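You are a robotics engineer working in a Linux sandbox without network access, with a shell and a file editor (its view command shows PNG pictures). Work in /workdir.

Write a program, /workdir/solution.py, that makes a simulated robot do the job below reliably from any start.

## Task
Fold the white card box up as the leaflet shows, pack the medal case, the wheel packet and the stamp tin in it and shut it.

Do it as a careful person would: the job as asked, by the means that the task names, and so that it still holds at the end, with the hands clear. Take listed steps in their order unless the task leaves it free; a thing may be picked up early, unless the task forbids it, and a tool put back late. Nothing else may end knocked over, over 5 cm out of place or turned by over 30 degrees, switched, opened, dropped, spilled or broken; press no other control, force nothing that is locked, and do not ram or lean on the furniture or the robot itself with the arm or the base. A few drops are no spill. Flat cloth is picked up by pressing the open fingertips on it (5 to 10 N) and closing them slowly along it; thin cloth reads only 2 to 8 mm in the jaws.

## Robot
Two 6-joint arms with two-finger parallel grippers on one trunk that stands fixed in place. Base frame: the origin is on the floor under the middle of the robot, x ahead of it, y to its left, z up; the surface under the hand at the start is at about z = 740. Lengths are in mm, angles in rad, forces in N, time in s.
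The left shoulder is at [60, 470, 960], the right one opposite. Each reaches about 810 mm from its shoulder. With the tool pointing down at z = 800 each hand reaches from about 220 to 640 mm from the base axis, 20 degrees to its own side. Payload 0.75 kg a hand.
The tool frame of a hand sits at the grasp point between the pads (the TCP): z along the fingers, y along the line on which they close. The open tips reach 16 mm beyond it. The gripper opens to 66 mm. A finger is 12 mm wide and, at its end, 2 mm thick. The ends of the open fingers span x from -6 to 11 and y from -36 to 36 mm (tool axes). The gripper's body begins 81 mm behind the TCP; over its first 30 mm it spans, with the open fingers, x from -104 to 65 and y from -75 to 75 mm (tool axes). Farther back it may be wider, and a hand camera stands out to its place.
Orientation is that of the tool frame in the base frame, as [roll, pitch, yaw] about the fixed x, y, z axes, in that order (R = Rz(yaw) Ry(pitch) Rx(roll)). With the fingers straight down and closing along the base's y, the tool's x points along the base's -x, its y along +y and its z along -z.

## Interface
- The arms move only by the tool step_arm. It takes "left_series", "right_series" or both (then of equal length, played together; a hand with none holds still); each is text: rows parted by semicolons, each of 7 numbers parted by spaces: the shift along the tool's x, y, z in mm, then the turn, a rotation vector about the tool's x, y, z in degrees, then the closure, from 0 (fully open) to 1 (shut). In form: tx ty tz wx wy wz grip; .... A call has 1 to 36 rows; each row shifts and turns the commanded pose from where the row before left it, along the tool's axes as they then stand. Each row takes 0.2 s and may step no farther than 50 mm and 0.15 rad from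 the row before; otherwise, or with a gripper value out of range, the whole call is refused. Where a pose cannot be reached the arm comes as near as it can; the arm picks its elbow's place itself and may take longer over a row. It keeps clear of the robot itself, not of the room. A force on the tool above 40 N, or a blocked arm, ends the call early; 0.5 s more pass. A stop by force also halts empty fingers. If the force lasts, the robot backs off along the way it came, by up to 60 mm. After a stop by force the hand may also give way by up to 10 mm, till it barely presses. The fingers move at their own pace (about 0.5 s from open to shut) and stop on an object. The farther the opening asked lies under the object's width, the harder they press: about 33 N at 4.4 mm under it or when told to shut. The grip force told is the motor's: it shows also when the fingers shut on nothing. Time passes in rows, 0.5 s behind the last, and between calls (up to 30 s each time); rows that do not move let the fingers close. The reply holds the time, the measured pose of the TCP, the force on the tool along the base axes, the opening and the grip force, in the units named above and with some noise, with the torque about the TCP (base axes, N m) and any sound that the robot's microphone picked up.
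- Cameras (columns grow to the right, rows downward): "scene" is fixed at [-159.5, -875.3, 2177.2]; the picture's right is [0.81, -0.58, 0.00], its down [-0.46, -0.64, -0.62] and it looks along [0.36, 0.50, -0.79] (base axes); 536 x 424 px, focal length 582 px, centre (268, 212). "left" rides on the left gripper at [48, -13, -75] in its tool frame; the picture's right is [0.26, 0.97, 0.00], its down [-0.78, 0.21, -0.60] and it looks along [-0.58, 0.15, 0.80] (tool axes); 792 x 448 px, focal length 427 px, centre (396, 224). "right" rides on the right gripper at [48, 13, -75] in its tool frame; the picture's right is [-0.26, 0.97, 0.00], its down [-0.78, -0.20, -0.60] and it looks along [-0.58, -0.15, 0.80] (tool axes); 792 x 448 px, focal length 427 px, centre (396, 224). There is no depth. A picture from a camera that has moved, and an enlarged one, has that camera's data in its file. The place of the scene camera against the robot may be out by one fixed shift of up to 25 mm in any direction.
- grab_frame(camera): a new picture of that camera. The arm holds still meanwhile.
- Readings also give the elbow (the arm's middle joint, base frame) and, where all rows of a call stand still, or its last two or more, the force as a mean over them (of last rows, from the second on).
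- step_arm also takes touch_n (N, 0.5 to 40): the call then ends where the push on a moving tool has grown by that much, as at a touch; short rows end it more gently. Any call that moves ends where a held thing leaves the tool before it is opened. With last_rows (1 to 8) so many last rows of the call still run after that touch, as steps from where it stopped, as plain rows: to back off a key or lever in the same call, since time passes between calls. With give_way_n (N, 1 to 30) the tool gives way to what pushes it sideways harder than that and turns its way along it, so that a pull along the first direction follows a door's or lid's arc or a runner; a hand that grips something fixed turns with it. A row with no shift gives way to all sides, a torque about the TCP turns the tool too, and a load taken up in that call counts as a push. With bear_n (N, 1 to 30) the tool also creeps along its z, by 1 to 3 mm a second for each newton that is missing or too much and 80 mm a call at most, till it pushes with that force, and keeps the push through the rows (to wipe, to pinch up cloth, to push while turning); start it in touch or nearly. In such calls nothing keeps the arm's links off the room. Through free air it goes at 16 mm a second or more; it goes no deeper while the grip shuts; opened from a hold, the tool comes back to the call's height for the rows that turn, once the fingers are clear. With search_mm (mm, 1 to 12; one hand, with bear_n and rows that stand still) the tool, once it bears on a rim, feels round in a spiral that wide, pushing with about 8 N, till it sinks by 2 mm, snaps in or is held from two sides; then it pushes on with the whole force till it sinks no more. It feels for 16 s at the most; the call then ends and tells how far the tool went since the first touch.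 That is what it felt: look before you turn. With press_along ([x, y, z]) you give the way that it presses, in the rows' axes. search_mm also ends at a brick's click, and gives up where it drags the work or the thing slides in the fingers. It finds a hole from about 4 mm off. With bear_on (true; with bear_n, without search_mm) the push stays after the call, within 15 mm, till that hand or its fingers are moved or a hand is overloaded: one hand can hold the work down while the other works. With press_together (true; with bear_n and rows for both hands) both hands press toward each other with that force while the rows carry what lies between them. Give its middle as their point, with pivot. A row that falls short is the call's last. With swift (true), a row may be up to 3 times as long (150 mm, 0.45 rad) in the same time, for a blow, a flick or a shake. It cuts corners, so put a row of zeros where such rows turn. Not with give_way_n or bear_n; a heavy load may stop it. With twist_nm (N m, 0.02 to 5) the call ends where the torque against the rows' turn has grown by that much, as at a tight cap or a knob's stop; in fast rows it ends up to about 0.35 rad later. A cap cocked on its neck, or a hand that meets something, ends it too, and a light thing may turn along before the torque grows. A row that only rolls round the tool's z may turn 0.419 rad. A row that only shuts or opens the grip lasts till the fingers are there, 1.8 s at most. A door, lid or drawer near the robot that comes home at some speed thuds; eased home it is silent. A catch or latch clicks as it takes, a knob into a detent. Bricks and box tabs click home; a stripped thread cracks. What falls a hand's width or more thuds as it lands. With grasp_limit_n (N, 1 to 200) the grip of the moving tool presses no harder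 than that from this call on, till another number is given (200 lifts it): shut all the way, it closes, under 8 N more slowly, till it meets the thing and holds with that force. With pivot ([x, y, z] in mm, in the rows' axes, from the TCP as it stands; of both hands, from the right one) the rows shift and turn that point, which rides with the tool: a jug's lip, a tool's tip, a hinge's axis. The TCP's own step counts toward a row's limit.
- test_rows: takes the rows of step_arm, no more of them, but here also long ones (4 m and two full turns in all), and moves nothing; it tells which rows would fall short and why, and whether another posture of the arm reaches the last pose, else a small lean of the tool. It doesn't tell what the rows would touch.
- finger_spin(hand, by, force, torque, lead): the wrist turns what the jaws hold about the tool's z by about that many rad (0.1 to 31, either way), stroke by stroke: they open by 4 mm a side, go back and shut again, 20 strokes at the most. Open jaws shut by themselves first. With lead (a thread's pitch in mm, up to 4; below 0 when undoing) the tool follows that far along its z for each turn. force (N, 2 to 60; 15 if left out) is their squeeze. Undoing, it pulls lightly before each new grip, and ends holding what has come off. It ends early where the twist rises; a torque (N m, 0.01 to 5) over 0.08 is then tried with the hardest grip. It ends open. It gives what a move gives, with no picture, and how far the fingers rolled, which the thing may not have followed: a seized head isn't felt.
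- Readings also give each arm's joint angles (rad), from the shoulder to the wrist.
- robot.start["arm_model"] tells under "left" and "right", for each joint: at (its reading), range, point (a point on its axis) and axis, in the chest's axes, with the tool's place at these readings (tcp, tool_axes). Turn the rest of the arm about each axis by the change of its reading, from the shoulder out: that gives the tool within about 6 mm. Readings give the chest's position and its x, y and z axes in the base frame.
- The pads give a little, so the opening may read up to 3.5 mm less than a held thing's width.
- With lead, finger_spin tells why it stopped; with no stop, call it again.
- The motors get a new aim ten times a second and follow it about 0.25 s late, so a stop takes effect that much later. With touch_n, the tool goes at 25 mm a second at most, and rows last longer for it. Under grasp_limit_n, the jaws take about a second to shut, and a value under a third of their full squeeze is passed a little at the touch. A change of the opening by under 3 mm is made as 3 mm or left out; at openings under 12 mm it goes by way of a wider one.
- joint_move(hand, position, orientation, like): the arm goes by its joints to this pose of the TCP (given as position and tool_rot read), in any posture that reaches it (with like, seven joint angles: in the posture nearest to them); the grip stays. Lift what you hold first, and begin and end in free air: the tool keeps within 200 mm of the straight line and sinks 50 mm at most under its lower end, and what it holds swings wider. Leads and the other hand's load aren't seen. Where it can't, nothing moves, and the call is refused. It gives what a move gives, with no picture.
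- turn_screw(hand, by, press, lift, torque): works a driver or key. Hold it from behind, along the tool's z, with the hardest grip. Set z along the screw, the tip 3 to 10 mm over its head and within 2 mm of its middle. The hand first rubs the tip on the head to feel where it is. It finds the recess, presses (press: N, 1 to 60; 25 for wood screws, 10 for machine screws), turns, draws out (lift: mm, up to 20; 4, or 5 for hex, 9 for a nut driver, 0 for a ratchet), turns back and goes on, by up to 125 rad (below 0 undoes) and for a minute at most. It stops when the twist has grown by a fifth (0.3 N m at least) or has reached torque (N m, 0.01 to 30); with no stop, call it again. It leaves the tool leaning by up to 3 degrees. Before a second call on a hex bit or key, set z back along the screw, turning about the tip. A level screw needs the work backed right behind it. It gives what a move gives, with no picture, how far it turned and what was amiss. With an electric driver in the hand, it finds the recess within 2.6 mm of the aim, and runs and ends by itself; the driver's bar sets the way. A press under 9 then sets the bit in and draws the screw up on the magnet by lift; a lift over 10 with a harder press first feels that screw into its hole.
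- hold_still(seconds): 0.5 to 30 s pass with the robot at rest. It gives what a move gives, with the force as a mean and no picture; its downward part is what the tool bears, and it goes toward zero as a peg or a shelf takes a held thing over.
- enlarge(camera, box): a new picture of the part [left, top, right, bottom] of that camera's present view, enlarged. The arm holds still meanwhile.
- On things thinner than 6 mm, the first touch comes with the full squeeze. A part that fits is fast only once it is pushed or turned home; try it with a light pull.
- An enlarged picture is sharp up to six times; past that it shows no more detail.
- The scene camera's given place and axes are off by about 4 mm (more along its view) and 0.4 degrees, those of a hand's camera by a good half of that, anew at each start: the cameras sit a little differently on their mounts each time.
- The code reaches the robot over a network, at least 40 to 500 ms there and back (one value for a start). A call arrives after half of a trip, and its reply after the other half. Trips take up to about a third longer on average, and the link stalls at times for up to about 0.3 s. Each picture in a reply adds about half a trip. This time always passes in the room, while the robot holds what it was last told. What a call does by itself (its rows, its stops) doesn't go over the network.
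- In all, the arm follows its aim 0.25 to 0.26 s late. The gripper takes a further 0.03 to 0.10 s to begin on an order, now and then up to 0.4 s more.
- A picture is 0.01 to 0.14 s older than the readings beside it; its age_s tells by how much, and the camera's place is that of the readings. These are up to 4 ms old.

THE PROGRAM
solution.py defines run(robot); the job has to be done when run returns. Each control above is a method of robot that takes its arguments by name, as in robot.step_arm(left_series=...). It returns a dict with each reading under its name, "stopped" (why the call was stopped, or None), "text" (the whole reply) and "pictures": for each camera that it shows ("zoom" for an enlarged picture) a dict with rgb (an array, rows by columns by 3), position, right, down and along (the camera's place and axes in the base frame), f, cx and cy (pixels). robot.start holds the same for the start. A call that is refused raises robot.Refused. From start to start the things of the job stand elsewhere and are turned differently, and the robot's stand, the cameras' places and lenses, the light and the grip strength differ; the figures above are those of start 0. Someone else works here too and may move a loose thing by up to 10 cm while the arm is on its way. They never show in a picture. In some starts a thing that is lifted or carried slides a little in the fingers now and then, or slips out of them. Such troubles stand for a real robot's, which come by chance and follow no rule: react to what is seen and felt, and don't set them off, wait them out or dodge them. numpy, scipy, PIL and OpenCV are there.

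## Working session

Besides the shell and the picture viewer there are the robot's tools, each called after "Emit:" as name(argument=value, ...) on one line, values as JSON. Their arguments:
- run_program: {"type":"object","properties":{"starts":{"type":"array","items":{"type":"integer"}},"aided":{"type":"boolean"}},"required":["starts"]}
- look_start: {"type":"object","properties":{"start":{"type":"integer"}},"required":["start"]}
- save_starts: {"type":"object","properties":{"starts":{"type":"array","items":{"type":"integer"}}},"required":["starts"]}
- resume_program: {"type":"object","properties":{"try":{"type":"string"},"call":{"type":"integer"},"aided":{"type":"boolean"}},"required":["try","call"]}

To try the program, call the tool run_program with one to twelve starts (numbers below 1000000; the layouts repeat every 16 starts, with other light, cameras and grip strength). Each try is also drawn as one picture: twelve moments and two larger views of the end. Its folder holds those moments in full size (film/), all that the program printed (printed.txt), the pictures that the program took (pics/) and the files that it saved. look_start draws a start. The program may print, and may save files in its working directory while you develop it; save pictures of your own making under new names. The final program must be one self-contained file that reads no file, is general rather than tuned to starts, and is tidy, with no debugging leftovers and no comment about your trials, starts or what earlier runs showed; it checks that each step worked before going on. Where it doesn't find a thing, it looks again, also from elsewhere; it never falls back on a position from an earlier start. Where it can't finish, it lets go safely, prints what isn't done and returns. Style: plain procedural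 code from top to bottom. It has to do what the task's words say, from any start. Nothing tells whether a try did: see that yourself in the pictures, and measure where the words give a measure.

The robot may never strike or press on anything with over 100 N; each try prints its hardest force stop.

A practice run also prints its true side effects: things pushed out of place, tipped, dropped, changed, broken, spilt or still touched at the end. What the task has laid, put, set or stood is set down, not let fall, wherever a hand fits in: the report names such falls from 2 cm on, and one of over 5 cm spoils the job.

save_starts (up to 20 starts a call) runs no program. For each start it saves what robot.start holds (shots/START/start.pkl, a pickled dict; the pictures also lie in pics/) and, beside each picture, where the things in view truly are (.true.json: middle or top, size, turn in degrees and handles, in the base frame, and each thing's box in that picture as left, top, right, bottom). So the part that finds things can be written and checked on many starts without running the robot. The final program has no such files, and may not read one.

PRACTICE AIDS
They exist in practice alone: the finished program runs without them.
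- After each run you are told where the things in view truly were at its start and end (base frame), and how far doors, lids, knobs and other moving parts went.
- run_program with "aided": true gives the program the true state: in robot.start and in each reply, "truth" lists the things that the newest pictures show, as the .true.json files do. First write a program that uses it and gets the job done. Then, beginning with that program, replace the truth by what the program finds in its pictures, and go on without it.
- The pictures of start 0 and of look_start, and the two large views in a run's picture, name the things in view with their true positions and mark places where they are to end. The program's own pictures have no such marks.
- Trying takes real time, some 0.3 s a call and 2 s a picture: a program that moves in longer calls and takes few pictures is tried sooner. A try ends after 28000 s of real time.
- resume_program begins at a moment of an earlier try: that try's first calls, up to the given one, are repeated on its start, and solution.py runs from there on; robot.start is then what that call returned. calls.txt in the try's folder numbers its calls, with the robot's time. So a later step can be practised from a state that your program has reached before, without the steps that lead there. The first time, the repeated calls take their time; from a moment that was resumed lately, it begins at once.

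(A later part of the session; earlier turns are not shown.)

```bash
cd /workdir; cat tool/mk.py; cat tool/dbg.py; cat tool/br.sh; cat tool/dr.sh
```

```text
#!/usr/bin/env python3
"""mk.py [final] [from=RUN:N] [key=value ...] [x=EXTRA.py]  -> solution.py (and tool/lib.py)"""
import sys,glob,base64,zlib,pickle,py_compile
src=''.join(open(f).read() for f in sorted(glob.glob('/workdir/src/*.py')))
open('/workdir/tool/lib.py','w').write(src)
if 'lib' in sys.argv: sys.exit()
if 'final' not in sys.argv:
    opts=dict(a.split('=',1) for a in sys.argv[1:])
    src+=open('/workdir/tool/dbg.py').read()
    if 'from' in opts:
        r,n=opts.pop('from').split(':'); d=glob.glob('/workdir/runs/%03d_*'%int(r))[0]; b=open(d+'/state_%s.pkl'%n,'rb').read()
        src+='STATE=%r\n'%base64.b64encode(zlib.compress(b)).decode(); t=pickle.loads(b)['clock']
        c=[l.split() for l in open(d+'/calls.txt')]; c=[l for l in c if len(l)>3 and l[3] in('step_arm','hold_still','joint_move')]
        print('resume',d.split('/')[-1],min(c,key=lambda l:abs(float(l[1])-t))[:4],t)
    if 'x' in opts: src+=open(opts.pop('x')).read()
    for k,v in opts.items(): src+='DBG[%r]=%s\n'%(k,v)
open('/workdir/solution.py','w').write(src); py_compile.compile('/workdir/solution.py',doraise=True)


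import pickle, base64, time, zlib, sys
np.set_printoptions(precision=1, suppress=True, linewidth=200)
SHORT={'left side':'side-','right side':'side+','left front ear':'front ear-','right front ear':'front ear+','left back ear':'back ear-','right back ear':'back ear+','front wall':'front','wall top':'top','inner wall':'inner','back wall':'back','lid':'lid','left lid wing':'wing-','right lid wing':'wing+','lid flap':'flap'}
AB={n:''.join(w[0] for w in n.rstrip('+-').split())+n[len(n.rstrip('+-')):] for n in NAMES+['tilt']}; AB.update(flap='fl',tilt='T')
DBG=dict(truth={},n=0,depth=0,skip=0,looks=0,t0=time.time(),shown={},stop=99,cheat=False,verbose=())
import builtins
def log(*a):
    with open('log.txt','a') as f: builtins.print(re.sub(r'(?<=\S) +',' ',' '.join(map(str,a))).replace('[ ','['),file=f)
def print(*a,end='\n'):
    log(*a)
    with open('brief.txt','a') as f: builtins.print(*a,end=end,file=f)
    if DBG.get('echo'): builtins.print(*a,end=end)
class Proxy:
    def __init__(s,r): s.r=r; s.start=r.start; s.Refused=r.Refused
    def __getattr__(s,k):
        def f(**o):
            r=getattr(s.r,k)(**o)
            if k not in('grab_frame','enlarge'): DBG['truth']={}
            else: DBG['raw']=next(iter(r['pictures'].values()))['rgb']
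            for t in r.get('truth',[]): DBG['truth'][SHORT.get(t['name'][15:],t['name'])]=t
            for l in r.get('text','').split('\n'):
                if any(w in l for w in('short by','body','heard')): print('   !t=%.0f'%r['clock'],l[:110])
            if r.get('stopped'): print('   !stop t=%.0f'%r['clock'],r['stopped'][:110])
            return r
        return f
def true_state():
    T=DBG['truth']; f={n:t['now'] for n,t in T.items() if 'now' in t}
    pts=[(n,vec(*t['centre'])) for n,t in T.items() if n in('white card box','front','top','inner','back','lid','flap')]
    if 'white card box' not in T: return None,f
    DBG['last']=T
    b=T['white card box']; yaw=np.radians(b['yaw']); c=vec(*b['centre'])
    f['tilt']=np.degrees(np.arcsin(np.clip((c[2]-741.4)/129.7,0,1))) if c[2]>745 else 0.0
    P=np.array([p for _,p in pts]); L=(P-c)@rot_z(yaw)
    if np.ptp(L[:,1])>150: k=np.polyfit(L[:,1],L[:,0],1); yaw-=k[0]; c=c+k[1]*rot_z(yaw)@X
    B=rot_z(yaw)@rot_x(-np.radians(f['tilt']))
    for sg,k in SIGNS.items():
        for e,m in(('front ear',-1),('back ear',1)):
            if 'side'+sg not in f and e+sg in T: a=m*k*vec(*T[e+sg]['axis'])@B; f['side'+sg]=np.degrees(np.arctan2(a[2],k*a[0]))
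    if 'back' not in f and 'lid' in T and not f['tilt']: a=(vec(*T['lid']['pivot'])-c)@B; f['back']=np.degrees(np.arctan2(a[2],a[1]-81.7))
    c=c-rot_z(yaw)@Y*129.7*(1-np.cos(np.radians(f['tilt'])))
    return vec(c[0],c[1],yaw),f
def to_mine(b):
    t0,m0=state['frame']; d=wrap(m0[2]-t0[2])
    return np.append(m0[:2]+(rot_z(d)@np.append((b-t0)[:2],0))[:2],wrap(b[2]+d))
def ff(*names): T=DBG['truth']; return '/'.join('%.0f'%T[n]['now'] if n in T else '?' for n in names)
def err(h): return np.round((tips(pose_now(h))-tips(pose_aimed(h)))@box_frame(state['box'])[0]).astype(int)
_take_view=take_view
def take_view(*a):
    v=_take_view(*a); v['raw']=DBG.get('raw'); return v
def slim(v): return {**{k:x for k,x in v.items() if k in('name','lens','place','axes','joints')},'png':cv2.imencode('.png',v['raw'])[1]}
_fit_box=globals().get('fit_box')
def fit_box(views):
    prior=(state['box'].copy(),dict(state['folds'])); b,f=true_state(); b=None if b is None else to_mine(b); DBG['looks']+=1
    if views[0]['raw'] is not None and views[0]['raw'].shape[0]>50:
        pickle.dump(dict(views=[slim(v) for v in views],prior=prior,box=b,folds=f,**{k:state.get(k) for k in('errors','goods','leaflet','holder','aim','opening','way')}),open('look_%04d.pkl'%state['reply']['clock'],'wb'))
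    s=''
    if DBG['cheat']:
        state['folds'].update(f)
        if b is not None: state['box']=b
        s=' unseen '+' '.join(AB[n] for n in NAMES[1:] if n not in f) if 0<len(f)<15 else ''
    else:
        t=time.time(); _fit_box(views)
        bad=['%s:%.0f'%(AB[n],f[n]) for n in f if abs(f[n]-state['folds'][n])>4 and n not in('top','inner')]
        if 'top' in f and 'inner' in f and abs(f['top']+f['inner']-state['folds']['top']-state['folds']['inner'])>6: bad.append('t+i:%.0f'%(f['top']+f['inner']))
        if b is not None and (np.abs((b-state['box'])[:2]).max()>2.5 or abs(wrap(b[2]-state['box'][2]))>.015): bad.append('box %s'%np.round((state['box']-b)*[1,1,57]))
        s=' TRUE '+' '.join(bad) if bad else ''
    now={**{AB[n]:v for n,v in state['folds'].items()},'x':state['box'][0],'y':state['box'][1],'yaw':np.degrees(state['box'][2])}
    ch={k:v for k,v in now.items() if abs(v-DBG['shown'].get(k,0))>2.5}; DBG['shown'].update(ch)
    print('  >',' '.join('%s=%.0f'%kv for kv in ch.items())+s)
def save(tag):
    d={k:v for k,v in state.items() if k not in('robot','reply','views')}; d['clock']=state['reply']['clock']; d['n']=DBG['n']
    pickle.dump(d,open('state_%s.pkl'%tag,'wb'))
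class Halt(BaseException): pass
def stepwise(fn):
    def g(*a,**k):
        if DBG['depth']==0:
            DBG['n']+=1
            if DBG['n']<DBG['skip']: return
            save(DBG['n'])
            if DBG['n']>=DBG['stop']: raise Halt
            if fn.__name__!='insist' or not a[2](): print('#%d %s t=%.0f '%(DBG['n'],a[0] if isinstance(a[0],str) else fn.__name__,state['reply']['clock']),end='')
        DBG['depth']+=1
        try: return fn(*a,**k)
        finally: DBG['depth']-=1
    return g
insist,clear_way,shift_box=stepwise(insist),stepwise(clear_way),stepwise(shift_box)
_arrange=arrange
def arrange(plan):
    costs=[]
    def p():
        r=plan(); costs.append(r[0])
        if sys._getframe(1).f_code.co_name=='arrange': real.append(r[0])
        return r
    real=[]
    t=time.time()
    try: r=_arrange(p)
    finally: print(' [c%.0f%s]'%(real[-1],' from %.0f, %d plans %.0fs'%(costs[0],len(costs),time.time()-t) if len(costs)>1 else ''),end='')
    return r
_play=play
def play(paths,**o):
    try: _play(paths,**o)
    finally:
        if 'frame' in state:
            b,f=true_state(); old=DBG.setdefault('logged',{}); R,o_=box_frame(state['box'])
            if b is not None: d=to_mine(b)-state['box']; d[2]=wrap(d[2]); d=np.append((np.append(d[:2],0)@R)[:2],57*d[2]); f.update(dx=d[0],dy=d[1],dyaw=d[2])
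            ch={k:v for k,v in f.items() if abs(v-old.get(k,0))>1.5}; old.update(ch)
            log('    %.0f'%state['reply']['clock'],*['%s%s e%s %.1f'%(h[0],np.round((tips(pose_aimed(h))-o_)@R).astype(int),err(h),jaws(h)) for h in paths],'|',*['%s=%.0f'%(AB.get(k,k),v) for k,v in ch.items()])
_seek_good=seek_good
def seek_good(name,*a,**k):
    _seek_good(name,*a,**k); t=DBG['truth'].get(name)
    if t and 'frame' in state:
        m=to_mine(vec(*t['centre'][:2],np.radians(t['yaw']))); g=state['goods'][name]; d=np.append(g[:2]-m[:2],57*wrap((g[3]-m[2])*symmetry(name))/symmetry(name))
        if np.abs(d).max()>3: print('  (%s off %s)'%(name,np.round(d)),end='')
_find_table=find_table
def find_table(views):
    if views[0].get('raw') is not None: pickle.dump(dict(views=[slim(v) for v in views],**{k:state[k] for k in('errors','box','goods','leaflet')}),open('survey.pkl','wb'))
    return _find_table(views)
_calibrate=calibrate
def calibrate():
    v=_calibrate()
    if 'truth' in state['robot'].start:
        state['robot'].grab_frame(camera='scene'); state['frame']=(true_state()[0],state['box'].copy())
    return v
_begin,_survey,_run=begin,survey,run
def begin(robot):
    if 'STATE' not in globals(): return _begin(robot)
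    state.update(pickle.loads(zlib.decompress(base64.b64decode(STATE)))); state.setdefault('wheel side',1); state['robot']=robot; state['reply']=robot.start; DBG['skip']=DBG.get('jump',state['n'])
    if 'left_position' not in robot.start: wait(.5)
    DBG['shown']={AB[n]:v for n,v in state['folds'].items()}
def survey():
    if 'STATE' not in globals(): _survey()
def run(robot):
    try: _run(Proxy(robot))
    except Halt: print('halt')
    except Exception:
        import traceback; print(''.join(traceback.format_exc().splitlines(True)[-7:]))
    print('end t=%.0f real %.0f'%(state['reply']['clock'],time.time()-DBG['t0']))
#!/bin/bash
# br.sh RUN starts...
r=$1; shift
for s in "$@"; do echo "=== $s"; cat /workdir/runs/${r}_start$s/brief.txt | grep -vE '^ +(~|File|try:|raise)' | sed -E 's/ unseen.*//; s/\(the readings.*//; s/the force on the tool passed its limit at/F/; s/; the commanded pose.*//; s/stopped in //; s/, [0-9]+ plans [0-9]+s//' | tr -d '\n' | sed -E 's/#/\n#/g; s/ +/ /g' | cut -c1-${W:-420}; echo; done
#!/bin/bash
cd /workdir/tool
printf '%s\n' "$@" | xargs -P2 -I{} sh -c 'OMP_NUM_THREADS=1 timeout 280 python3 dry.py {} > /tmp/d_{}.txt 2>&1'
for s in "$@"; do grep -vE '^ +(~|File|try:|raise)' /tmp/d_$s.txt | sed -E 's/ unseen.*//; s/, [0-9]+ plans [0-9]+s//; s/^(#[0-9]+) [a-z_ ]+ t=[0-9]+/\1/; s/[a-zT+-]+=-?[0-9]+/&/g; s/ (s[+-]|[fb]e[+-]|w[+-]|fl|[lTftib])=-?[0-9]+//g; s/  >//g; /^leaflet/d' | tr -d '\n' | sed -E 's/ +/ /g; s/ ?\([a-z ]+->[^)]*\)/*/g; s/ (lift the lid off the table|pack the [a-z]+ [a-z]+)//g; s/pack the [a-z ]+t=[0-9]+//g'; echo; done
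```

```bash
cd /workdir; cat src/a_base.py src/b_model.py src/e_plan.py src/f_motion.py
```

```text
import re

import cv2
import numpy as np
from scipy.optimize import least_squares
from scipy.spatial.distance import cdist
from scipy.spatial.transform import Rotation

# ---------------------------------------------------------------- geometry and kinematics

HANDS = ('left', 'right')
SIDE = {'left': 1, 'right': -1}
TABLE = 740.0
TIP = 16.0                                  # the finger tips reach this far beyond the TCP
UPPER, FORE, WRIST = np.hypot(60, 300), 300.0, 200.0
LIMITS = np.array([[-3.0, 3.0], [-1.75, 1.18], [0.3, 3.05], [-2.95, 2.95], [-1.75, 2.1], [-2.9, 2.9]])
X, Y, UP = np.eye(3)
GOODS = {'wheel packet': np.array([95.0, 40, 20]), 'stamp tin': np.array([75.0, 46, 18]),
         'medal case': np.array([54.0, 54, 20])}

state = {}                                  # everything that is known about the robot and the room


class Trouble(Exception):
    """Something that went wrong in a step, which may be tried again."""


class Failure(Exception):
    """A step that could not be done."""


def vec(*values):
    return np.array(values, float)


def unit(v):
    return np.asarray(v, float) / np.linalg.norm(v)


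def rot_x(a):
    c, s = np.cos(a), np.sin(a)
    return np.array([[1, 0, 0], [0, c, -s], [0, s, c]])


def rot_y(a):
    c, s = np.cos(a), np.sin(a)
    return np.array([[c, 0, s], [0, 1, 0], [-s, 0, c]])


def rot_z(a):
    c, s = np.cos(a), np.sin(a)
    return np.array([[c, -s, 0], [s, c, 0], [0, 0, 1]])


def rot(v):
    return cv2.Rodrigues(np.asarray(v, float))[0]


def rot_vector(R):
    return Rotation.from_matrix(R).as_rotvec()


def wrap(a):
    return (a + np.pi) % (2 * np.pi) - np.pi


def axes(z, y):
    """Tool axes with the fingers along z, closing as nearly along y as they can."""
    z = unit(z)
    y = unit(y - z * np.dot(y, z))
    return np.column_stack([np.cross(y, z), y, z])


def shoulder(hand):
    return vec(60, 470 * SIDE[hand], 960)


def forward(hand, q):
    """TCP and tool axes for six joint angles."""
    s = SIDE[hand]
    R = rot_z(-s * q[0]) @ rot_y(q[1])
    p = shoulder(hand) + R @ vec(60, 0, 300)
    R = R @ rot_y(q[2] - np.pi / 2)
    p = p + FORE * R[:, 0]
    R = R @ rot_x(-s * q[3]) @ rot_y(q[4]) @ rot_x(-s * q[5])
    return p + WRIST * R[:, 0], R @ rot_y(np.pi / 2)


def inverse(hand, p, R, like=None, strict=True):
    """Joint angles for a pose of the TCP, or None where it is out of reach."""
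    s = SIDE[hand]
    w = p - WRIST * R[:, 2] - shoulder(hand)
    d = np.linalg.norm(w)
    if strict and not 150 < d < UPPER + FORE:
        return None
    turn, lean = np.arctan2(w[1], w[0]), np.arctan2(np.hypot(w[0], w[1]), w[2])
    upper = lean - np.arccos(np.clip((UPPER ** 2 + d * d - FORE ** 2) / (2 * UPPER * d), -1, 1))
    fore = lean + np.arccos(np.clip((FORE ** 2 + d * d - UPPER ** 2) / (2 * FORE * d), -1, 1))
    upper -= np.arctan2(60, 300)
    M = (rot_z(turn) @ rot_y(fore - np.pi / 2)).T @ R @ rot_y(-np.pi / 2)
    both = [vec(-s * turn, upper, fore - upper, -s * np.arctan2(k * M[1, 0], -k * M[2, 0]),
                k * np.arccos(np.clip(M[0, 0], -1, 1)), -s * np.arctan2(k * M[0, 1], k * M[0, 2])) for k in (1, -1)]
    q = both[0] if like is None else min(both, key=lambda q: np.abs(q - like)[3:5].sum())
    return q if not strict or np.all((q > LIMITS[:, 0]) & (q < LIMITS[:, 1])) else None


# ---------------------------------------------------------------- the card blank
# Box frame: origin on the table under the middle of the base, y toward the lid, z up.

CARD = 3.0


def mirrored(outline):
    return [(-x, y) for x, y in outline][::-1]


def symmetric(half):
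    return half + mirrored(half)


SIDE_WALL = [(86.6, -78.2), (134.6, -78.2), (134.6, 78.2), (86.6, 78.2)]
FRONT_EAR = [(89.9, -138.6), (122.4, -138.6), (132.4, -118.8), (132.4, -78.2), (89.9, -78.2)]
BACK_EAR = [(89.9, 78.2), (132.4, 78.2), (132.4, 113.7), (122.4, 133.6), (89.9, 133.6)]
WING = [(81.9, 136.4), (89.5, 137.5), (97.8, 142.8), (105.8, 151.6), (113.8, 163.8), (121.9, 179.8),
        (121.9, 260.6), (81.9, 276.4)]
SLOT = [(29.2, -77.8), (29.2, -73.2), (66.2, -73.2), (66.2, -77.8)]
# name: the panel it hangs on, a point on the crease, the crease's direction, the outline when flat
PANELS = {
    'base': (None, None, None, symmetric([(86.6, -81.5), (86.6, 81.7)])),
    'side+': ('base', (86.6, 0), (0, -1), SIDE_WALL),
    'side-': ('base', (-86.6, 0), (0, 1), mirrored(SIDE_WALL)),
    'front ear+': ('side+', (0, -78.2), (-1, 0), FRONT_EAR),
    'front ear-': ('side-', (0, -78.2), (-1, 0), mirrored(FRONT_EAR)),
    'back ear+': ('side+', (0, 78.2), (1, 0), BACK_EAR),
    'back ear-': ('side-', (0, 78.2), (1, 0), mirrored(BACK_EAR)),
    'front': ('base', (0, -81.5), (-1, 0), symmetric([(88, -129.5), (88, -88.5), (86.3, -81.5)])),
    'top': ('front', (0, -129.5), (-1, 0), symmetric([(83.6, -136.3), (83.6, -129.5)])),
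    'inner': ('top', (0, -136.3), (-1, 0), symmetric([(29.6, -182.8), (32.2, -185.8), (63, -185.8), (65.3, -182.8),
                                                      (80.5, -182.8), (83.6, -143), (83.6, -136.3)])),
    'back': ('base', (0, 81.7), (1, 0), symmetric([(86.5, 81.7), (86.5, 129.7)])),
    'lid': ('back', (0, 129.7), (1, 0), symmetric([(82.6, 129.7), (82.6, 282.8)])),
    'wing+': ('lid', (81.9, 0), (0, -1), WING),
    'wing-': ('lid', (-81.9, 0), (0, 1), mirrored(WING)),
    'flap': ('lid', (0, 282.8), (1, 0), symmetric([(77, 282.8), (65, 322.8)])),
}
NAMES = list(PANELS)


def panel_frames(folds):
    """Rotation and shift of each panel in the box frame, for fold angles in degrees."""
    frames = {}
    for name, (parent, point, direction, _) in PANELS.items():
        if parent is None:
            R, c = rot_x(-np.radians(folds.get('tilt', 0.0))), vec(*PANELS['lid'][1], 0)
            frames[name] = R, c - R @ c + CARD / 2 * UP
            continue
        R, t = frames[parent]
        a, c = np.radians(folds.get(name, 0.0)), vec(*point, 0)
        Q = rot_x(a * direction[0]) if direction[0] else rot_y(a * direction[1])
        frames[name] = R @ Q, t + R @ (c - Q @ c)
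    return frames


def within(outline, points):
    x, y = points[..., 0], points[..., 1]
    result = np.zeros(x.shape, bool)
    for (x0, y0), (x1, y1) in zip(outline, outline[1:] + outline[:1]):
        if y0 != y1:
            result ^= ((y0 > y) != (y1 > y)) & (x < (x1 - x0) * (y - y0) / (y1 - y0) + x0)
    return result


def edge_samples():
    """Points along all panel edges: panel, place, outward normal, whether cut, whether beside a slit."""
    rows = []
    for index, name in enumerate(NAMES):
        for outline in [PANELS[name][3]] + ([SLOT, mirrored(SLOT)] if name == 'base' else []):
            for a, b in zip(np.array(outline), np.array(outline[1:] + outline[:1])):
                length = np.linalg.norm(b - a)
                d, count = (b - a) / length, int((length - 2) / 4)
                rows += [[index, *(a + d * (1 + (k + 0.5) / count * (length - 2))), 0, d[1], -d[0], 0]
                         for k in range(count)]
    rows = np.array(rows)
    place, normal = rows[:, 1:4], rows[:, 4:]
    joined = np.any([within(p[3], place + normal) for p in PANELS.values()], axis=0)
    slit = np.any([within(p[3], place + 6 * normal) for p in PANELS.values()], axis=0)
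    cut = ~joined | within(SLOT, np.c_[np.abs((place + normal)[:, 0]), (place + normal)[:, 1]])
    return rows[:, 0].astype(int), place, normal, cut, slit


EDGE_PANEL, EDGE_PLACE, EDGE_NORMAL, EDGE_CUT, EDGE_SLIT = edge_samples()


def box_frame(box):
    """Rotation and origin of the box frame for a box at (x, y, yaw)."""
    return rot_z(box[2]), vec(box[0], box[1], TABLE)


# ---------------------------------------------------------------- choosing postures that reach and keep clear
# A pose is (TCP, tool axes, opening, push): the push is the force that the finger tips are to exert there.

NO_PUSH = np.zeros(3)
# The hand as balls (x, y, z, radius) in the tool frame; a finger's y counts from its pad.
PALM = np.array([[x, y, -83, 21] for x in (-21, 21) for y in (-59, -20, 20, 59)]
                + [[46, 0, -80, 24], [-62, 0, -113, 27], [-88, 0, -113, 27],
                   [0, 0, -125, 44], [0, 0, -165, 38], [0, 0, -200, 42]], float)
FINGER = np.array([[x, y, z, y] for xs, y, z in (((0, 7), 3, 11), ((-3, 7), 6, -2), ((-7, 8), 8.5, -14),
                                                   ((-9, 9), 11, -28), ((-8, 8), 14, -46)) for x in xs], float)
PLATFORM = (np.eye(3), np.zeros(3), vec(-400, -600, 783), vec(175, 600, 833))
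PANEL_LOW = np.array([[*np.min(panel[3], 0), -CARD / 2] for panel in PANELS.values()])
PANEL_HIGH = np.array([[*np.max(panel[3], 0), CARD / 2] for panel in PANELS.values()])
EASY, HARD = 12.0, 40.0                     # costs up to which a plan is good, and is still tried


def lean(degrees, heading):
    """The way the fingers point when they lean from straight down toward the level direction heading."""
    a = np.radians(degrees)
    return np.sin(a) * heading - np.cos(a) * UP


def level(degrees):
    return vec(np.cos(np.radians(degrees)), np.sin(np.radians(degrees)), 0)


def at(tip, T, opening=0.0, push=NO_PUSH):
    """Pose with the middle between the finger tips at tip and tool axes T, all in the box frame."""
    R, origin = box_frame(state['box'])
    return origin + R @ (tip - TIP * T[:, 2]), R @ T, opening, R @ push


def lowest_corner(T):
    """From the middle of a finger's end to its lowest corner."""
    return (3.5 - 5.5 * np.clip(T[2, 0] / 0.05, -1, 1)) * T[:, 0]


def pad_at(point, T, facing, opening, push=NO_PUSH):
    """Pose with the lowest corner of the pad that looks along facing at point."""
    return at(point + np.sign(facing @ T[:, 1]) * opening / 2 * T[:, 1] - lowest_corner(T), T, opening, push)


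def backed(pose, distance, opening=None):
    """The pose drawn back along the fingers, pushing on nothing."""
    return pose[0] - distance * pose[1][:, 2], pose[1], pose[2] if opening is None else opening, NO_PUSH


def raised(pose, height):
    return pose[0] + height * UP, pose[1], pose[2], NO_PUSH


def balls(hand, q, opening):
    """The arm from the elbow on as balls (x, y, z, radius) in the base frame; the fingers come last."""
    p, R = forward(hand, q)
    finger = FINGER + [0, opening / 2, 0, 0]
    local = np.vstack([PALM, finger, finger * [1, -1, 1, 1]])
    elbow = shoulder(hand) + rot_z(-SIDE[hand] * q[0]) @ rot_y(q[1]) @ vec(60, 0, 300)
    arm = elbow + np.outer([0, 0.2, 0.4, 0.6, 0.8], p - WRIST * R[:, 2] - elbow)
    return np.column_stack([np.vstack([arm, p + local[:, :3] @ R.T]), np.append(np.full(5, 42.0), local[:, 3])])


def standing(Q, t):
    return (Q[:, 2, 2] < 0.99) | (t[:, 2] > 12 + CARD)


def card_shape(folds, touched=(), berth=-2.0):
    """The panels' axes and origins in the box frame, and how far the fingers are to keep off each."""
    Q, t = (np.array(each) for each in zip(*panel_frames({**state['folds'], **folds}).values()))
    return Q, t, np.where(standing(Q, t) & ~np.isin(NAMES, touched), berth, -99.0)


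def room_blocks():
    """The robot's platform, the leaflet and the goods: axes, origins, and two opposite corners of each."""
    goods = [(rot_z(place[3]), place[:3], -GOODS[name] * [0.5, 0.5, 0], GOODS[name] * [0.5, 0.5, 1])
             for name, place in state['goods'].items()]
    return [np.array(each) for each in zip(PLATFORM, *state['leaflet'], *goods)]


def gaps(points, Q, t, low, high):
    """Distance of each point from each block."""
    local = ((points[None] - t[:, None]) @ Q).swapaxes(0, 1)
    return np.sqrt((np.maximum(np.maximum(low - local, local - high), 0) ** 2).sum(-1))


def tightness(body, shapes, other=None, berth=-2.0):
    """How many mm are lacking for the balls of an arm to be clear of everything; the fingers need only berth."""
    points, radii, solid = body[:, :3], body[:, 3:], len(body) - 2 * len(FINGER)
    room, height = room_blocks(), points[:, 2:] - radii - TABLE
    margins = np.where(room[3][:, 2] > 50, 14, 4)
    margins[0] = 24
    lack = [np.max(margins + radii - gaps(points, *room)), 12 - height[:solid].min(), berth - height.min()]
    R, origin = box_frame(state['box'])
    for Q, t, berths in shapes:
        gap = gaps((points - origin) @ R, Q, t, PANEL_LOW, PANEL_HIGH) - radii
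        lack += [max(8, berth) - gap[:solid].min(), np.max(berths - gap[solid:])]
    if other is not None:
        lack.append(22 - np.min(cdist(points, other[:, :3]) - radii - other[:, 3]))
    return max(0.0, *lack)


def strain(q):
    """A cost for joints near their ends, an arm at full stretch and a wrist that is nearly straight."""
    margin = np.minimum(q - LIMITS[:, 0], LIMITS[:, 1] - q).min()
    return 60 * max(0, 0.25 - margin) + 30 * max(0, 0.85 - q[2]) + 60 * max(0, 0.4 - q[4]) \
        + 4 * max(0, abs(q[3]) - 1.3) + 0.3 * abs(q[5])


def judge(hand, steps, other=None, bound=np.inf):
    """Cost of a series of (pose, shapes of the card), and the balls that it sweeps; other counts for the first."""
    joints = [None]
    if not steps:
        return np.inf, None
    for pose, _ in steps:
        q = inverse(hand, *pose[:2], like=joints[-1])
        if q is None or strain(q) >= bound or (len(joints) > 1 and np.abs(q - joints[-1]).max() > 2.0):
            return np.inf, None
        joints.append(q)
    cost, swept = 0.0, []
    for q, (pose, shapes) in zip(joints[1:], steps):
        swept.append(balls(hand, q, pose[2]))
        cost, other = max(cost, strain(q) + 2 * tightness(swept[-1], shapes, other)), None
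        if cost >= bound:
            return np.inf, None
    return cost, np.vstack(swept)


def choose(hand, options, steps_of, other=None, bound=HARD):
    """The best of the options (price, option): its cost, the option and the balls that it sweeps."""
    best = (np.inf, None, None)
    for price, option in sorted(options, key=lambda each: each[0]):
        if price >= bound:
            break
        cost, swept = judge(hand, steps_of(option), other, bound - price)
        if cost < np.inf:
            best, bound = (price + cost, option, swept), price + cost
    return best


def cheapest(plans):
    return min(plans, key=lambda plan: plan[0])


def other_hand(hand):
    return HANDS[1 - HANDS.index(hand)]


# ---------------------------------------------------------------- moving

# How far each joint comes to rest from its command, after moving up and after moving down.
LAG_RISING = np.radians([-0.08, 0.40, 0.03, -0.30, -0.17, -0.10])
LAG_FALLING = np.radians([0.08, 0.70, 0.75, 0.13, 0.18, 0.15])
LAG_PER_LOAD = np.radians([0, 0.21, 0, 0, 0, 0])      # more after moving down, for each N m at the shoulder
STIFFNESS = vec(72, 265, 240, 70, 70, 20) * 1000      # of the joints, in N mm a radian


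def joints_now(hand):
    q = read_joints(hand)
    return q + joint_error(q, state['errors'][hand])


def pose_now(hand):
    return (*forward(hand, joints_now(hand)), state['opening'][hand], NO_PUSH)


def pose_aimed(hand):
    return (*forward(hand, state['aim'][hand]), state['opening'][hand], NO_PUSH)


def body_now(hand):
    return balls(hand, state['aim'][hand], state['opening'][hand])


def jaws(hand):
    return state['reply'][hand + '_opening']


def tips(pose):
    return pose[0] + TIP * pose[1][:, 2]


def tip_rates(hand, q):
    """How the finger tips move with each joint."""
    places = np.array([tips(forward(hand, q + d)) for d in np.vstack([np.zeros(6), 1e-4 * np.eye(6)])])
    return (places[1:] - places[0]) / 1e-4


def compliance(hand, q):
    """How far (mm) the finger tips give for each newton."""
    rates = tip_rates(hand, q)
    return rates.T @ (rates / STIFFNESS[:, None])


def wait(seconds):
    state['reply'] = state['robot'].hold_still(seconds=seconds)


def take_over(hand):
    """Carry on from where the hand is, its command being its reading."""
    state['command'][hand] = read_pose(hand)
    state['aim'][hand] = joints_now(hand)
    state['lag'][hand] = np.zeros(6)
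    state['trim'][hand] = np.zeros(6)
    state['push'][hand] = NO_PUSH


def anchor():
    """Make the hands' commands known, by ordering them to where they are in free air."""
    for hand in HANDS:
        take_over(hand)
        reply = state['reply']
        state['reply'] = state['robot'].joint_move(hand=hand, position=list(reply[hand + '_position']),
                                                   orientation=list(reply[hand + '_tool_rot']),
                                                   like=list(reply[hand + '_joint angles']))
    state['adrift'] = False


def rows_for(hand, path):
    """The rows for a path, allowing for the joints' errors, lag and give, and the hand's state after them."""
    (p, R), aim, lag, rows = state['command'][hand], state['aim'][hand], state['lag'][hand], []
    for q, opening, push in path:
        if np.any(q != aim):
            lag = np.clip(lag - 4 * (q - aim), LAG_RISING, LAG_FALLING + LAG_PER_LOAD * weight_loads(q)[0])
        off = joint_error(q, state['errors'][hand]) + lag + state['trim'][hand]
        p1, R1 = forward(hand, q - off + tip_rates(hand, q) @ push / STIFFNESS)
        rows.append([*R.T @ (p1 - p), *np.degrees(rot_vector(R.T @ R1)), np.clip(1 - opening / 66, 0, 1)])
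        p, R, aim = p1, R1, q
    text = '; '.join(' '.join('%.3f' % value for value in row) for row in rows)
    return text, dict(command=(p, R), aim=aim, lag=lag, opening=path[-1][1], push=path[-1][2])


def play(paths, loose=False, **options):
    """Run paths of (true joint angles, opening, push), one entry a row.

    With loose it does not matter if what was between the fingers comes free."""
    while any(paths.values()):
        count = min(36, max(len(path) for path in paths.values()))
        series = {hand: rows_for(hand, (path + path[-1:] * count)[:count]) for hand, path in paths.items() if path}
        reply = state['robot'].step_arm(**{hand + '_series': text for hand, (text, _) in series.items()}, **options)
        state['reply'], stopped = reply, reply['stopped']
        for hand, (_, after) in series.items():
            for key, value in after.items():
                state[key][hand] = value
        if stopped and loose and 'left the tool' in stopped:
            count = int((re.findall(r'row (\d+)', stopped) or [count])[0])
            state['command'] = {hand: read_pose(hand) for hand in HANDS}
            paths = {hand: paths.get(hand, [])[count:] or [row_now(hand)] for hand in HANDS}
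            continue
        if stopped:
            for hand in HANDS:
                take_over(hand)
        shortfalls = [float(mm) for mm in re.findall(r'short by ([\d.]+) mm', reply['text'])]
        state['adrift'] |= bool(stopped or shortfalls)
        if stopped or max(shortfalls, default=0) > 4:
            raise Trouble(stopped or 'an arm fell short of its aim')
        paths = {hand: path[count:] for hand, path in paths.items()}


def row_now(hand):
    return state['aim'][hand], state['opening'][hand], state['push'][hand]


def straight_path(hand, row, pose, step):
    """Rows from a row to a pose along a straight line, step mm each."""
    (q, opening0, push0), (p1, R1, opening1, push1) = row, pose
    p0, R0 = forward(hand, q)
    turn, path = rot_vector(R0.T @ R1), []
    count = int(np.ceil(max(np.linalg.norm(p1 - p0) / step, np.linalg.norm(turn) / min(0.1, step / 70),
                            np.linalg.norm(push1 - push0) / 4, 0.5)))
    for s in np.arange(1, count + 1) / count:
        before, q = q, inverse(hand, p0 + s * (p1 - p0), R0 @ rot(s * turn), like=q)
        if q is None or np.abs(q - before).max() > 0.6:
            raise Trouble('the %s hand cannot reach %s' % (hand, np.round(p1)))
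        path.append((q, opening0 + s * (opening1 - opening0), push0 + s * (push1 - push0)))
    return path


def move_both(poses, step=8.0, **options):
    """Move hands in step with each other, each along straight lines through its own list of poses."""
    paths = {hand: [row_now(hand)] for hand in poses}
    for k in range(max(len(each) for each in poses.values())):
        legs = {hand: straight_path(hand, paths[hand][-1], each[min(k, len(each) - 1)], step)
                for hand, each in poses.items()}
        count = max(len(leg) for leg in legs.values())
        for hand, leg in legs.items():
            paths[hand] += [leg[((i + 1) * len(leg) - 1) // count] for i in range(count)]
    play({hand: path[1:] for hand, path in paths.items()}, **options)


def move(hand, *poses, step=8.0, **options):
    move_both({hand: poses}, step, **options)


def follow(hand, poses, limit, extra=NO_PUSH):
    """Move through poses, pushing by up to limit harder where the tips lag; gives that extra push."""
    for p, R, opening, push in poses:
        move(hand, (p, R, opening, push + extra), step=3, loose=True)
        lag = tips(pose_aimed(hand)) - tips(pose_now(hand))
        extra = extra + 0.5 * np.linalg.solve(compliance(hand, state['aim'][hand]), lag)
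        extra = extra * limit / max(limit, np.linalg.norm(extra))
    return extra


def trim(*hands):
    """Allow from now on for how far these hands, which touch nothing, have come to rest from their aim."""
    for hand in hands:
        state['trim'][hand] = np.clip(state['trim'][hand] + joints_now(hand) - state['aim'][hand], -0.02, 0.02)


def swing(hand, corners):
    """Joint angles, one set a row, that lead through these postures with all joints moving together."""
    joints = []
    for a, b in zip(corners, corners[1:]):
        poses = [forward(hand, q) for q in np.linspace(a, b, 9)]
        pace = max(max(np.linalg.norm(v[0] - u[0]) / 30, np.linalg.norm(v[1] - u[1]) / 0.145)
                   for u, v in zip(poses, poses[1:]))
        joints += list(np.linspace(a, b, int(np.ceil(8 * pace)) + 1)[1:])
    return joints or corners[-1:]


def travel(hand, pose):
    """Take the hand to a pose by a way that is clear of everything."""
    start, goal = state['aim'][hand], inverse(hand, *pose[:2])
    if goal is None:
        raise Trouble('the %s hand cannot reach %s' % (hand, np.round(pose[0])))
    shapes, other, rng = [card_shape({}, (), 14)], body_now(other_hand(hand)), np.random.default_rng(0)
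    upward, best = vec(0, -1, 0.6, 0, 0.3, 0), (np.inf, None)
    for size in np.linspace(0, 1, 40):
        detour = size * rng.normal(0, [0.3, 0, 0.3, 0, 0.3, 0])
        corners = [np.clip(q + np.sqrt(size) * rng.uniform(0, 0.8) * upward + detour, *LIMITS.T) for q in (start, goal)]
        joints = swing(hand, [start, *corners, goal])
        lack = sum(tightness(balls(hand, q, pose[2]), shapes, other, 14) + 99 * max(0, 0.25 - q[4]) for q in joints)
        if lack + 0.1 * len(joints) < best[0]:
            best = lack + 0.1 * len(joints), joints
        if lack < 2:
            break
    play({hand: [(q, pose[2], NO_PUSH) for q in best[1]]}, loose=True)


def park(*hands):
    for hand in hands:
        travel(hand, (vec(330, 450 * SIDE[hand], 1010), axes(-UP, Y), 66.0, NO_PUSH))


def let_go():
    """Ease off, open the fingers and draw the hands back, whatever they were doing."""
    for hand in sorted(HANDS, key=lambda hand: hand == state['holder']):
        pose = backed(pose_now(hand), 0, min(66.0, jaws(hand) + 22))
        if tips(pose)[2] < TABLE + 220:
            for each in (pose, raised(backed(pose, 30), 5), raised(backed(pose, 60), 25)):
                try:
                    move(hand, each, step=5, loose=True, grasp_limit_n=200)
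                except (Trouble, state['robot'].Refused):
                    pass
    state['holder'] = None
    state['folds']['tilt'] = 0.0


def begin(robot):
    state.update(robot=robot, reply=robot.start, command={}, aim={}, lag={}, trim={}, push={}, holder=None,
                 opening={hand: 66.0 for hand in HANDS}, box=vec(410, 0, 0), goods={}, leaflet=[],
                 folds={name: 0.0 for name in NAMES[1:] + ['tilt']},
                 errors={'scene': np.zeros(6), 'left': np.zeros(15), 'right': np.zeros(15)})
    anchor()
```

```bash
cd /workdir; cat src/i_job.py
```

```text
# ---------------------------------------------------------------- folding the box

SIGNS = {'+': 1, '-': -1}
LID_SPOTS = [(0, 190), (30, 190), (-30, 190)]
BASE_SPOTS = [(0, 0), (0, 30), (0, -30), (30, 0), (-30, 0)]


def pry_lid(attempt):
    """Lift the flat lid by pressing a pad against the edge of a wing, and crease it so that it stays off the table."""
    hand, force, top = state['lid hand'], min(10.0 + 1.5 * attempt, 14.0), 68

    def pose(option, angle, out=0.0, height=0.0, inward=0.0, upward=0.0):
        side, T = option
        Q, t = panel_frames({'lid': angle})['lid']
        normal = vec(0.367 * side, 0.93, 0)
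        return pad_at(t + Q @ (vec(100 * side, 269.3, -CARD / 2) + out * normal) + height * UP, T, -normal, 30.0,
                      Q @ (upward * UP - inward * normal))

    def plan(side):
        normal = vec(0.367 * side, 0.93, 0)
        along = np.cross(UP, normal)
        Q = rot(np.radians(6) * along)
        options = [(0.1 * abs(tilt) + (2 if side == state['way'] * (-1) ** attempt else 0),
                    (side, axes(Q @ lean(tilt, along), roll * Q @ normal)))
                   for tilt in range(-20, 21, 10) for roll in (1, -1)]
        return plan_pair(hand, options, lambda each: [(pose(each, angle), [card_shape({'lid': min(angle, 55)}, NAMES)])
                                                      for angle in (0, 30, 55)], [(33 * side, 108)], [90])

    _, option, hold = arrange(lambda: cheapest(plan(side) for side in (1, -1)))
    travel(hand, pose(option, 0, 10, 90))
    move(hand, pose(option, 0, 10, 12))
    trim(hand)
    press(other_hand(hand), hold, 15)
    move(hand, pose(option, 0, 10), pose(option, 0, 10, upward=-8), step=3)
    move_both({hand: [pose(option, 0, inward=force, upward=-6)],
               **braced(0.5 * force * vec(0.367 * option[0], 0.93, 0))}, step=3)
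    move(hand, *[pose(option, angle, inward=force * min(1, 1.6 - angle / 65), upward=min(angle / 15, 1.3))
                 for angle in (0, 0, 2, 4, 7, 10, *np.linspace(15, top, 9))], step=4)
    wait(20)
    move_both({hand: [pose(option, 0.7 * top, inward=3), pose(option, 0.6 * top, 10), pose(option, 0.6 * top, 25, 40)],
               **braced(NO_PUSH)}, step=4)
    state['folds']['lid'] = 31.0
    unpress()


def crease_lid(attempt):
    """Make the lid stand higher than it does."""
    if not can_carry():
        return pry_lid(attempt)
    top = np.clip(state['folds']['lid'] / 0.6 + 42, 70, 100)
    course = [{}, {'back': 0, 'lid': top, 'flap': state['folds']['flap'] + 5}]
    hand, grip, hold = arrange(lambda: plan_pinch(state['lid hand'], 'flap', [(0, (0, 305), -90)], course, 40,
                                                  [(0, 108), (0, 55)]))
    pinch(hand, grip, 40)
    press(other_hand(hand), hold)
    lead(hand, grip, course[1:])
    wait(20)
    lead(hand, grip, [{'lid': sprung(top) - 5}])
    release(hand, 40)
    unpress()


def rock(hold):
    """Press the creased lid flat, which tips the rest of the blank up so that its panels can be pinched."""
    press(state['lid hand'], hold, 16, 60)
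    state['folds'].update(rocked(13))
    look([state['front hand']])
    if state['folds']['tilt'] < 8:
        unpress()
        look()
        crease_lid(0)
        raise Trouble('the blank does not tip up')


def roll_side(sign):
    """Fold a side wall up and over by turning the wrist, with its front ear for a handle."""
    side, top = 'side' + sign, 155
    choices = [(0.3 * (15 - turn), (116 * SIGNS[sign], -118), 90 + turn * SIGNS[sign]) for turn in (15, 8, 0)]
    course = [rocked(13), {**rocked(22), 'front ear' + sign: 0}, {side: top}]
    hand, grip, hold = arrange(lambda: plan_pinch(state['front hand'], 'front ear' + sign, choices, course, 60,
                                                  LID_SPOTS))
    rock(hold)
    pinch(hand, grip, 60)
    lead(hand, grip, course[1:])
    wait(25)
    lead(hand, grip, [{side: 100}, {side: sprung(top), **rocked(17)}])
    release(hand)
    unpress()


def raise_side(sign, attempt):
    if state['folds']['side' + sign] < 50:
        return roll_side(sign)
    push_panel('side' + sign, 146, [(126 * SIGNS[sign], y) for y in (0, -40, 40)],
               [(-40 * SIGNS[sign], y) for y in (0, 45, -45)] + [(0, 55), (0, -55)], 3, 30)


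def fold_ear(name, attempt):
    side, end = SIGNS[name[-1]], -1 if name.startswith('front') else 1
    push_panel(name, min(156 + 6 * attempt, 166), [(97 * side, 125.5 * end - 2.5)],
               [(-20 * side, -20 * end), (20 * side, -45 * end), (-40 * side, 30 * end), (-40 * side, -45 * end)], 1, 25)


def straighten_side(sign, attempt):
    push_panel('side' + sign, 96 + 2 * attempt, [(126 * SIGNS[sign], y) for y in (0, -40, 40)],
               [(-30 * SIGNS[sign], y) for y in (0, 45, -45)] + [(0, 45), (0, -45)], 3, 10 + 10 * min(attempt, 2))


def crease_front(attempt):
    """Pinch the inner wall so deep that its own crease stays flat, and crease the top and the foot of the front wall."""
    choices = [(0.2 * abs(turn), (0, -131), 90 + turn) for turn in range(-30, 31, 15)]
    rolled, lifted = {'front': 6, 'top': 122}, {'front': 66, 'top': 62}
    course = [rocked(13), {'tilt': 0, 'lid': 20, 'front': 8, 'top': 50, 'inner': 0}, rolled, lifted]

    def plan():
        first = plan_pinch(state['front hand'], 'top', choices, course[:1], 60, LID_SPOTS)
        second = plan_pinch(state['front hand'], 'top', choices, course, 60)
        third = plan_pinch(state['front hand'], 'top', [(0, *second[2][1:3])] if second[2] else [],
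                           [rolled, lifted], 0, [(0, 108), (0, 60)])
        return max(first[0], second[0], third[0]), *second[1:3], first[3], third[3]

    hand, grip, lid_hold, back_hold = arrange(plan)
    rock(lid_hold)
    pinch(hand, grip, 60)
    tilt = state['folds']['tilt']
    unpress()
    state['folds']['tilt'] = tilt
    lead(hand, grip, course[1:2])
    press(state['lid hand'], back_hold)
    lead(hand, grip, [rolled], lambda folds: -3 * UP)
    wait(25)
    move_both(braced(-3 * Y))
    lead(hand, grip, [lifted], lambda folds: 6 * Y)
    wait(20)
    lead(hand, grip, [{'front': 36, 'top': 66}])
    move_both(braced(NO_PUSH))
    release(hand)
    unpress()


def front_axes(tilt):
    return axes(lean(tilt, Y), state['way'] * Y)


def front_pad(angle, radius, push):
    """The outer pad of the open hand pushing on the front wall."""
    Q, t = panel_frames({'front': angle})['front']
    return pad_at(t + Q @ vec(0, -81.5 - radius, -CARD / 2), front_axes(50), Y, 66.0, push * Q[:, 2])


def tuck_pose(dip, height):
    """The outer tip on the front wall at this height, the inner one on the inner wall, which dips below level."""
    a = np.radians(dip)
    y, z = 8.3 + 33 * np.cos(a) + 1.5 * np.sin(a), 49.5 - height - 33 * np.sin(a) + 1.5 * np.cos(a)
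    return pad_at(vec(0, -83, height), front_axes(np.degrees(np.arctan2(z, y))), Y, np.hypot(y, z), 3 * Y)


def astride(y, z, tilt, opening, down=0.0):
    """The hand astride the front wall."""
    T = front_axes(tilt)
    return at(vec(0, y, z) - 3.5 * T[:, 0], T, opening, -down * UP)


def tuck_front(attempt):
    """Raise the front wall, roll the inner wall over the ears and squeeze its tabs into their slots."""
    hand, start = state['front hand'], state['folds']['front']
    rolled = start > 75 and state['folds']['top'] + state['folds']['inner'] > 145
    shapes = [card_shape({'front': 90, 'top': 90, 'inner': 90}, NAMES)]

    def steps(_):
        return [(pose, shapes) for pose in (front_pad(min(start, 80) - 10, 40, 0), tuck_pose(-25, 26),
                                            astride(-79, 17, -14, 30))]

    hold = arrange(lambda: plan_pair(hand, [(0, 'astride')], steps, [(0, 20), (0, 40), (0, 60), (0, 108)]))[2]
    press(other_hand(hand), hold)
    if rolled:
        travel(hand, astride(-66, 100, 0, 54))
        trim(hand)
        move(hand, astride(-66, 22, 0, 54), astride(-75, 20, 0, 14), step=5, loose=True)
    else:
        first = front_pad(min(start, 80) - 10, 40, 0)
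        outside = (first[0] - 30 * box_frame(state['box'])[0] @ Y, *first[1:])
        travel(hand, raised(outside, 70))
        move(hand, outside, first, step=6)
        trim(hand)
        rising = [front_pad(a, r, (a - 30) / 20) for a, r in ((35, 37), (45, 37), (55, 37), (65, 37), (75, 37),
                                                              (83, 35), (89, 32)) if a > min(start, 80)]
        extra = follow(hand, rising, 8)
        tucking = [tuck_pose(*each) for each in ((-25, 26), (-10, 26), (5, 25), (20, 24), (35, 23), (48, 22))]
        extra = follow(hand, [pad_at(vec(0, -83, 27), front_axes(52), Y, 66.0, 3 * Y), *tucking], 12, extra)
        move(hand, (*tucking[-1][:2], 14.0, tucking[-1][3] + extra), loose=True)
        wait(1)
    state['folds'].update(front=90.0, top=90.0, inner=90.0)
    for _ in range(3):
        move(hand, astride(-75, 20, 0, 28), step=3, loose=True)
        move(hand, astride(-79, 17, -14, 30, 2), step=3, loose=True)
        move(hand, astride(-79, 17, -14, 0, 2), loose=True)
        move(hand, astride(-79, 17, -8, 0, 2), astride(-77.5, 17, -2, 0, 2), astride(-77, 17, 1, 0, 2), step=2, loose=True)
        flat = 5 < jaws(hand) < 10
        if flat:
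            break
    move(hand, astride(-75, 20, 0, 28), step=3, loose=True)
    move(hand, astride(-75, 100, 0, 34), loose=True)
    unpress()


def roll_wing(sign, attempt):
    """Fold a wing of the lid over by turning the wrist."""
    if state['folds']['lid'] + state['folds']['back'] < 15:
        return crease_lid(attempt)
    name, top, lid = 'wing' + sign, 112, state['folds']['lid']
    choices = [(0.2 * abs(15 - turn), (108 * SIGNS[sign], 248), -90 - turn * SIGNS[sign]) for turn in (0, 15, 30)]
    course = [{}, {'lid': 44}, {name: top}]
    hand, grip, hold = arrange(lambda: plan_pinch(state['lid hand'], name, choices, course, 40, BASE_SPOTS))
    press(other_hand(hand), hold)
    pinch(hand, grip, 40)
    lead(hand, grip, course[1:])
    wait(15)
    lead(hand, grip, [{name: sprung(top)}, {'lid': max(lid, 30)}])
    release(hand)
    unpress()


def fold_flap(attempt):
    """Pinch the flap and fold it so far that it will spring against the front wall from inside."""
    if not can_carry():
        return crease_lid(attempt)
    now, lid = state['folds']['flap'], state['folds']['lid']
    top = 108 + 8 * attempt if now < 62 else 25
    course = [{}, {'lid': min(lid, 12), 'flap': top}]
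    choices = [(0.2 * abs(turn), (0, 306), turn - 90) for turn in range(-30, 31, 15)]
    hand, grip, hold = arrange(lambda: plan_pinch(state['lid hand'], 'flap', choices, course, 40, BASE_SPOTS))
    press(other_hand(hand), hold)
    pinch(hand, grip, 40)
    lead(hand, grip, course[1:])
    wait(25)
    lead(hand, grip, [{'lid': lid, 'flap': 62}])
    release(hand)
    unpress()


def press_wing(sign, attempt):
    """Press a wing down on the lid, which sinks to the table under it."""
    lid = state['folds']['lid']
    push_panel('wing' + sign, min(154 + 4 * attempt, 162), [(112 * SIGNS[sign], y) for y in (215, 195, 240)], BASE_SPOTS,
               4 + attempt, 25, lambda angle: {'lid': np.interp(angle, (85, 115), (lid, 0))})
    state['folds']['lid'] = min(lid, 8)


def crease_back(attempt):
    """Draw the lid up by its flap, keeping it taut so that the back wall folds and the lid stays straight."""
    top = min(82 + 4 * attempt, 88)
    course = [{}, {'back': 25, 'lid': 10}, {'back': top, 'lid': 6, 'flap': state['folds']['flap'] - 14}]
    choices = [(0.2 * abs(turn), (0, 303), turn - 90) for turn in range(-30, 31, 15)]
    hand, grip, hold = arrange(lambda: plan_pinch(state['lid hand'], 'flap', choices, course, 40, [(0, 52), (0, 40)]))
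    press(other_hand(hand), hold, 17)
    pinch(hand, grip, 40)
    lead(hand, grip, course[1:], lambda folds: -9 * min(1, folds['back'] / 20) * lean(90 - folds['back'] - 10, -Y))
    wait(25)
    lead(hand, grip, [{'back': sprung(top), 'lid': 14}])
    release(hand)
    unpress()


def fold_box():
    folds = lambda name: state['folds'][name]
    clear_way(work_places()[0])
    insist('lift the lid off the table', crease_lid, lambda: folds('lid') > 24)
    shift_box(work_places()[0])
    for sign in SIGNS:
        insist('raise the side walls', lambda k: raise_side(sign, k), lambda: folds('side' + sign) > 65)
    for name in NAMES[3:7]:
        insist('fold the ears in', lambda k: fold_ear(name, k), lambda: folds(name) > 80)
    for sign in SIGNS:
        insist('set the side walls upright', lambda k: straighten_side(sign, k), lambda: folds('side' + sign) > 80, 1, False)
    insist('crease the front wall', crease_front, lambda: folds('front') > 22 and folds('top') + folds('inner') > 50, 2, False)
    insist('lock the front wall', tuck_front, lambda: folds('front') > 82 and folds('top') + folds('inner') > 168, 2, False)
    for sign in SIGNS:
        insist('fold the wings up', lambda k: roll_wing(sign, k), lambda: folds('wing' + sign) > 48)
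    insist('fold the flap', fold_flap, lambda: 48 < folds('flap') < 78, 2, False)
    for sign in SIGNS:
        insist('fold the wings in', lambda k: press_wing(sign, k), lambda: folds('wing' + sign) > 87, 2, False)
    insist('raise the back wall', crease_back, lambda: folds('back') > 32, 3, False)


# ---------------------------------------------------------------- packing and shutting

SLOTS = {'wheel packet': (-22, 31), 'stamp tin': (-31, -26), 'medal case': (43, -23)}


def packed(name):
    R, origin = box_frame(state['box'])
    corners = (good_corners(name, state['goods'][name]) - origin) @ R
    return np.all(np.abs(corners[:, :2] - [0, 4]) < [77.5, 71])


def slot(name):
    """A good's place in the box, which is on the side that it comes from."""
    R, origin = box_frame(state['box'])
    x, y = state['way'] * vec(*SLOTS[name])
    return np.append(origin + R @ vec(x, state['wheel side'] * y + 2, CARD), state['box'][2])


def plan_packing():
    """The cost of the hardest of the three moves."""
    before, cost = dict(state['goods']), 0.0
    for name in GOODS:
        cost = max(cost, plan_good(name, slot(name))[0]) if cost < np.inf else cost
        state['goods'][name] = slot(name)
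    state['goods'] = before
    return (cost,)


def closing_pose(back, lid, forth=0.0, down=0.0, off=0.0):
    """The upper tip of the open hand on the lid's outer face, the lower one no nearer than the back wall."""
    Q, t = panel_frames({'back': back, 'lid': lid})['lid']
    point = t + Q @ vec(0, 129.7 + 52, -2.5 - off)
    tilt = min(62, np.degrees(np.arccos(np.clip((83.5 - point[1]) / 66, 0, 1))))
    T = axes(lean(tilt, -Y), state['way'] * Y)
    return at(point + 33 * state['way'] * T[:, 1] - 3.5 * T[:, 0], T, 66.0, -forth * Y - down * UP)


def front_tip(y, z, tilt, forth=0.0, down=0.0):
    T = front_axes(tilt)
    return at(vec(0, y - 2, z) - 3.5 * T[:, 0], T, 0.0, forth * Y - down * UP)


def shut_lid(attempt):
    """One hand swings the back wall and the lid over; the other keeps the box in place and guides the flap in."""
    pusher, stop = state['lid hand'], state['front hand']
    back, lid = state['folds']['back'], state['folds']['lid']
    travel(stop, front_tip(-130, 90, 45))
    move(stop, front_tip(-92, 42, 45))
    trim(stop)
    move(stop, front_tip(-83, 42, 45))
    first = closing_pose(back, lid, off=10)
    behind = (first[0] + box_frame(state['box'])[0] @ vec(0, 90, 15), *first[1:])
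    travel(pusher, raised(behind, 20))
    move(pusher, behind, first)
    trim(pusher)
    move(pusher, closing_pose(max(back, 50), lid), closing_pose(70, lid + 4, 1, 1), step=4)
    move_both({pusher: [closing_pose(90, max(28, lid + 10), 3, 2)], stop: [front_tip(-83, 42, 45, 3, 1)]}, step=4)
    move(pusher, closing_pose(90, 45, 3, 3), closing_pose(90, 60, 2, 3), step=3)
    move_both({pusher: [closing_pose(90, 60, 0, 3)], stop: [front_tip(-88, 42, 45), front_tip(-108, 56, 32)]}, step=3)
    move(pusher, closing_pose(90, 69, 0, 3), step=3)
    move_both({pusher: [closing_pose(90, 69, 4, 3)], stop: [front_tip(-70, 56, 30, 4)]}, step=3)
    move(pusher, closing_pose(90, 81, 4, 6), step=3)
    move_both({pusher: [closing_pose(90, 81, 0, 6)], stop: [front_tip(-80, 62, 30), front_tip(-95, 70, 35)]}, step=3)
    move(pusher, closing_pose(90, 92, 0, 10), step=3)
    wait(20)
    state['folds'].update(back=90.0, lid=90.0, flap=90.0)
    move_both({pusher: [closing_pose(90, 60), backed(closing_pose(90, 60), 60)],
               stop: [backed(front_tip(-95, 70, 35), 60)]}, step=4)


def insist(what, action, done, tries=4, needed=True, check=look):
    """Do an action, which is told how often it was tried before, until done says that it has worked."""
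    for attempt in range(tries):
        if done():
            return
        try:
            action(attempt)
            if check:
                check()
        except (Trouble, state['robot'].Refused) as trouble:
            print('Trying to %s: %s.' % (what, trouble))
            let_go()
            look()
    if needed and not done():
        raise Failure('could not %s' % what)


def run(robot):
    begin(robot)
    survey()
    job()


def job():
    fold_box()
    arrange(plan_packing)
    for name in GOODS:
        insist('pack the ' + name, lambda k: move_good(name, slot(name)), lambda: packed(name), check=None)
    look()
    insist('shut the lid', shut_lid, lambda: state['folds']['back'] + state['folds']['lid'] > 175, 1)
    park(*HANDS)
```

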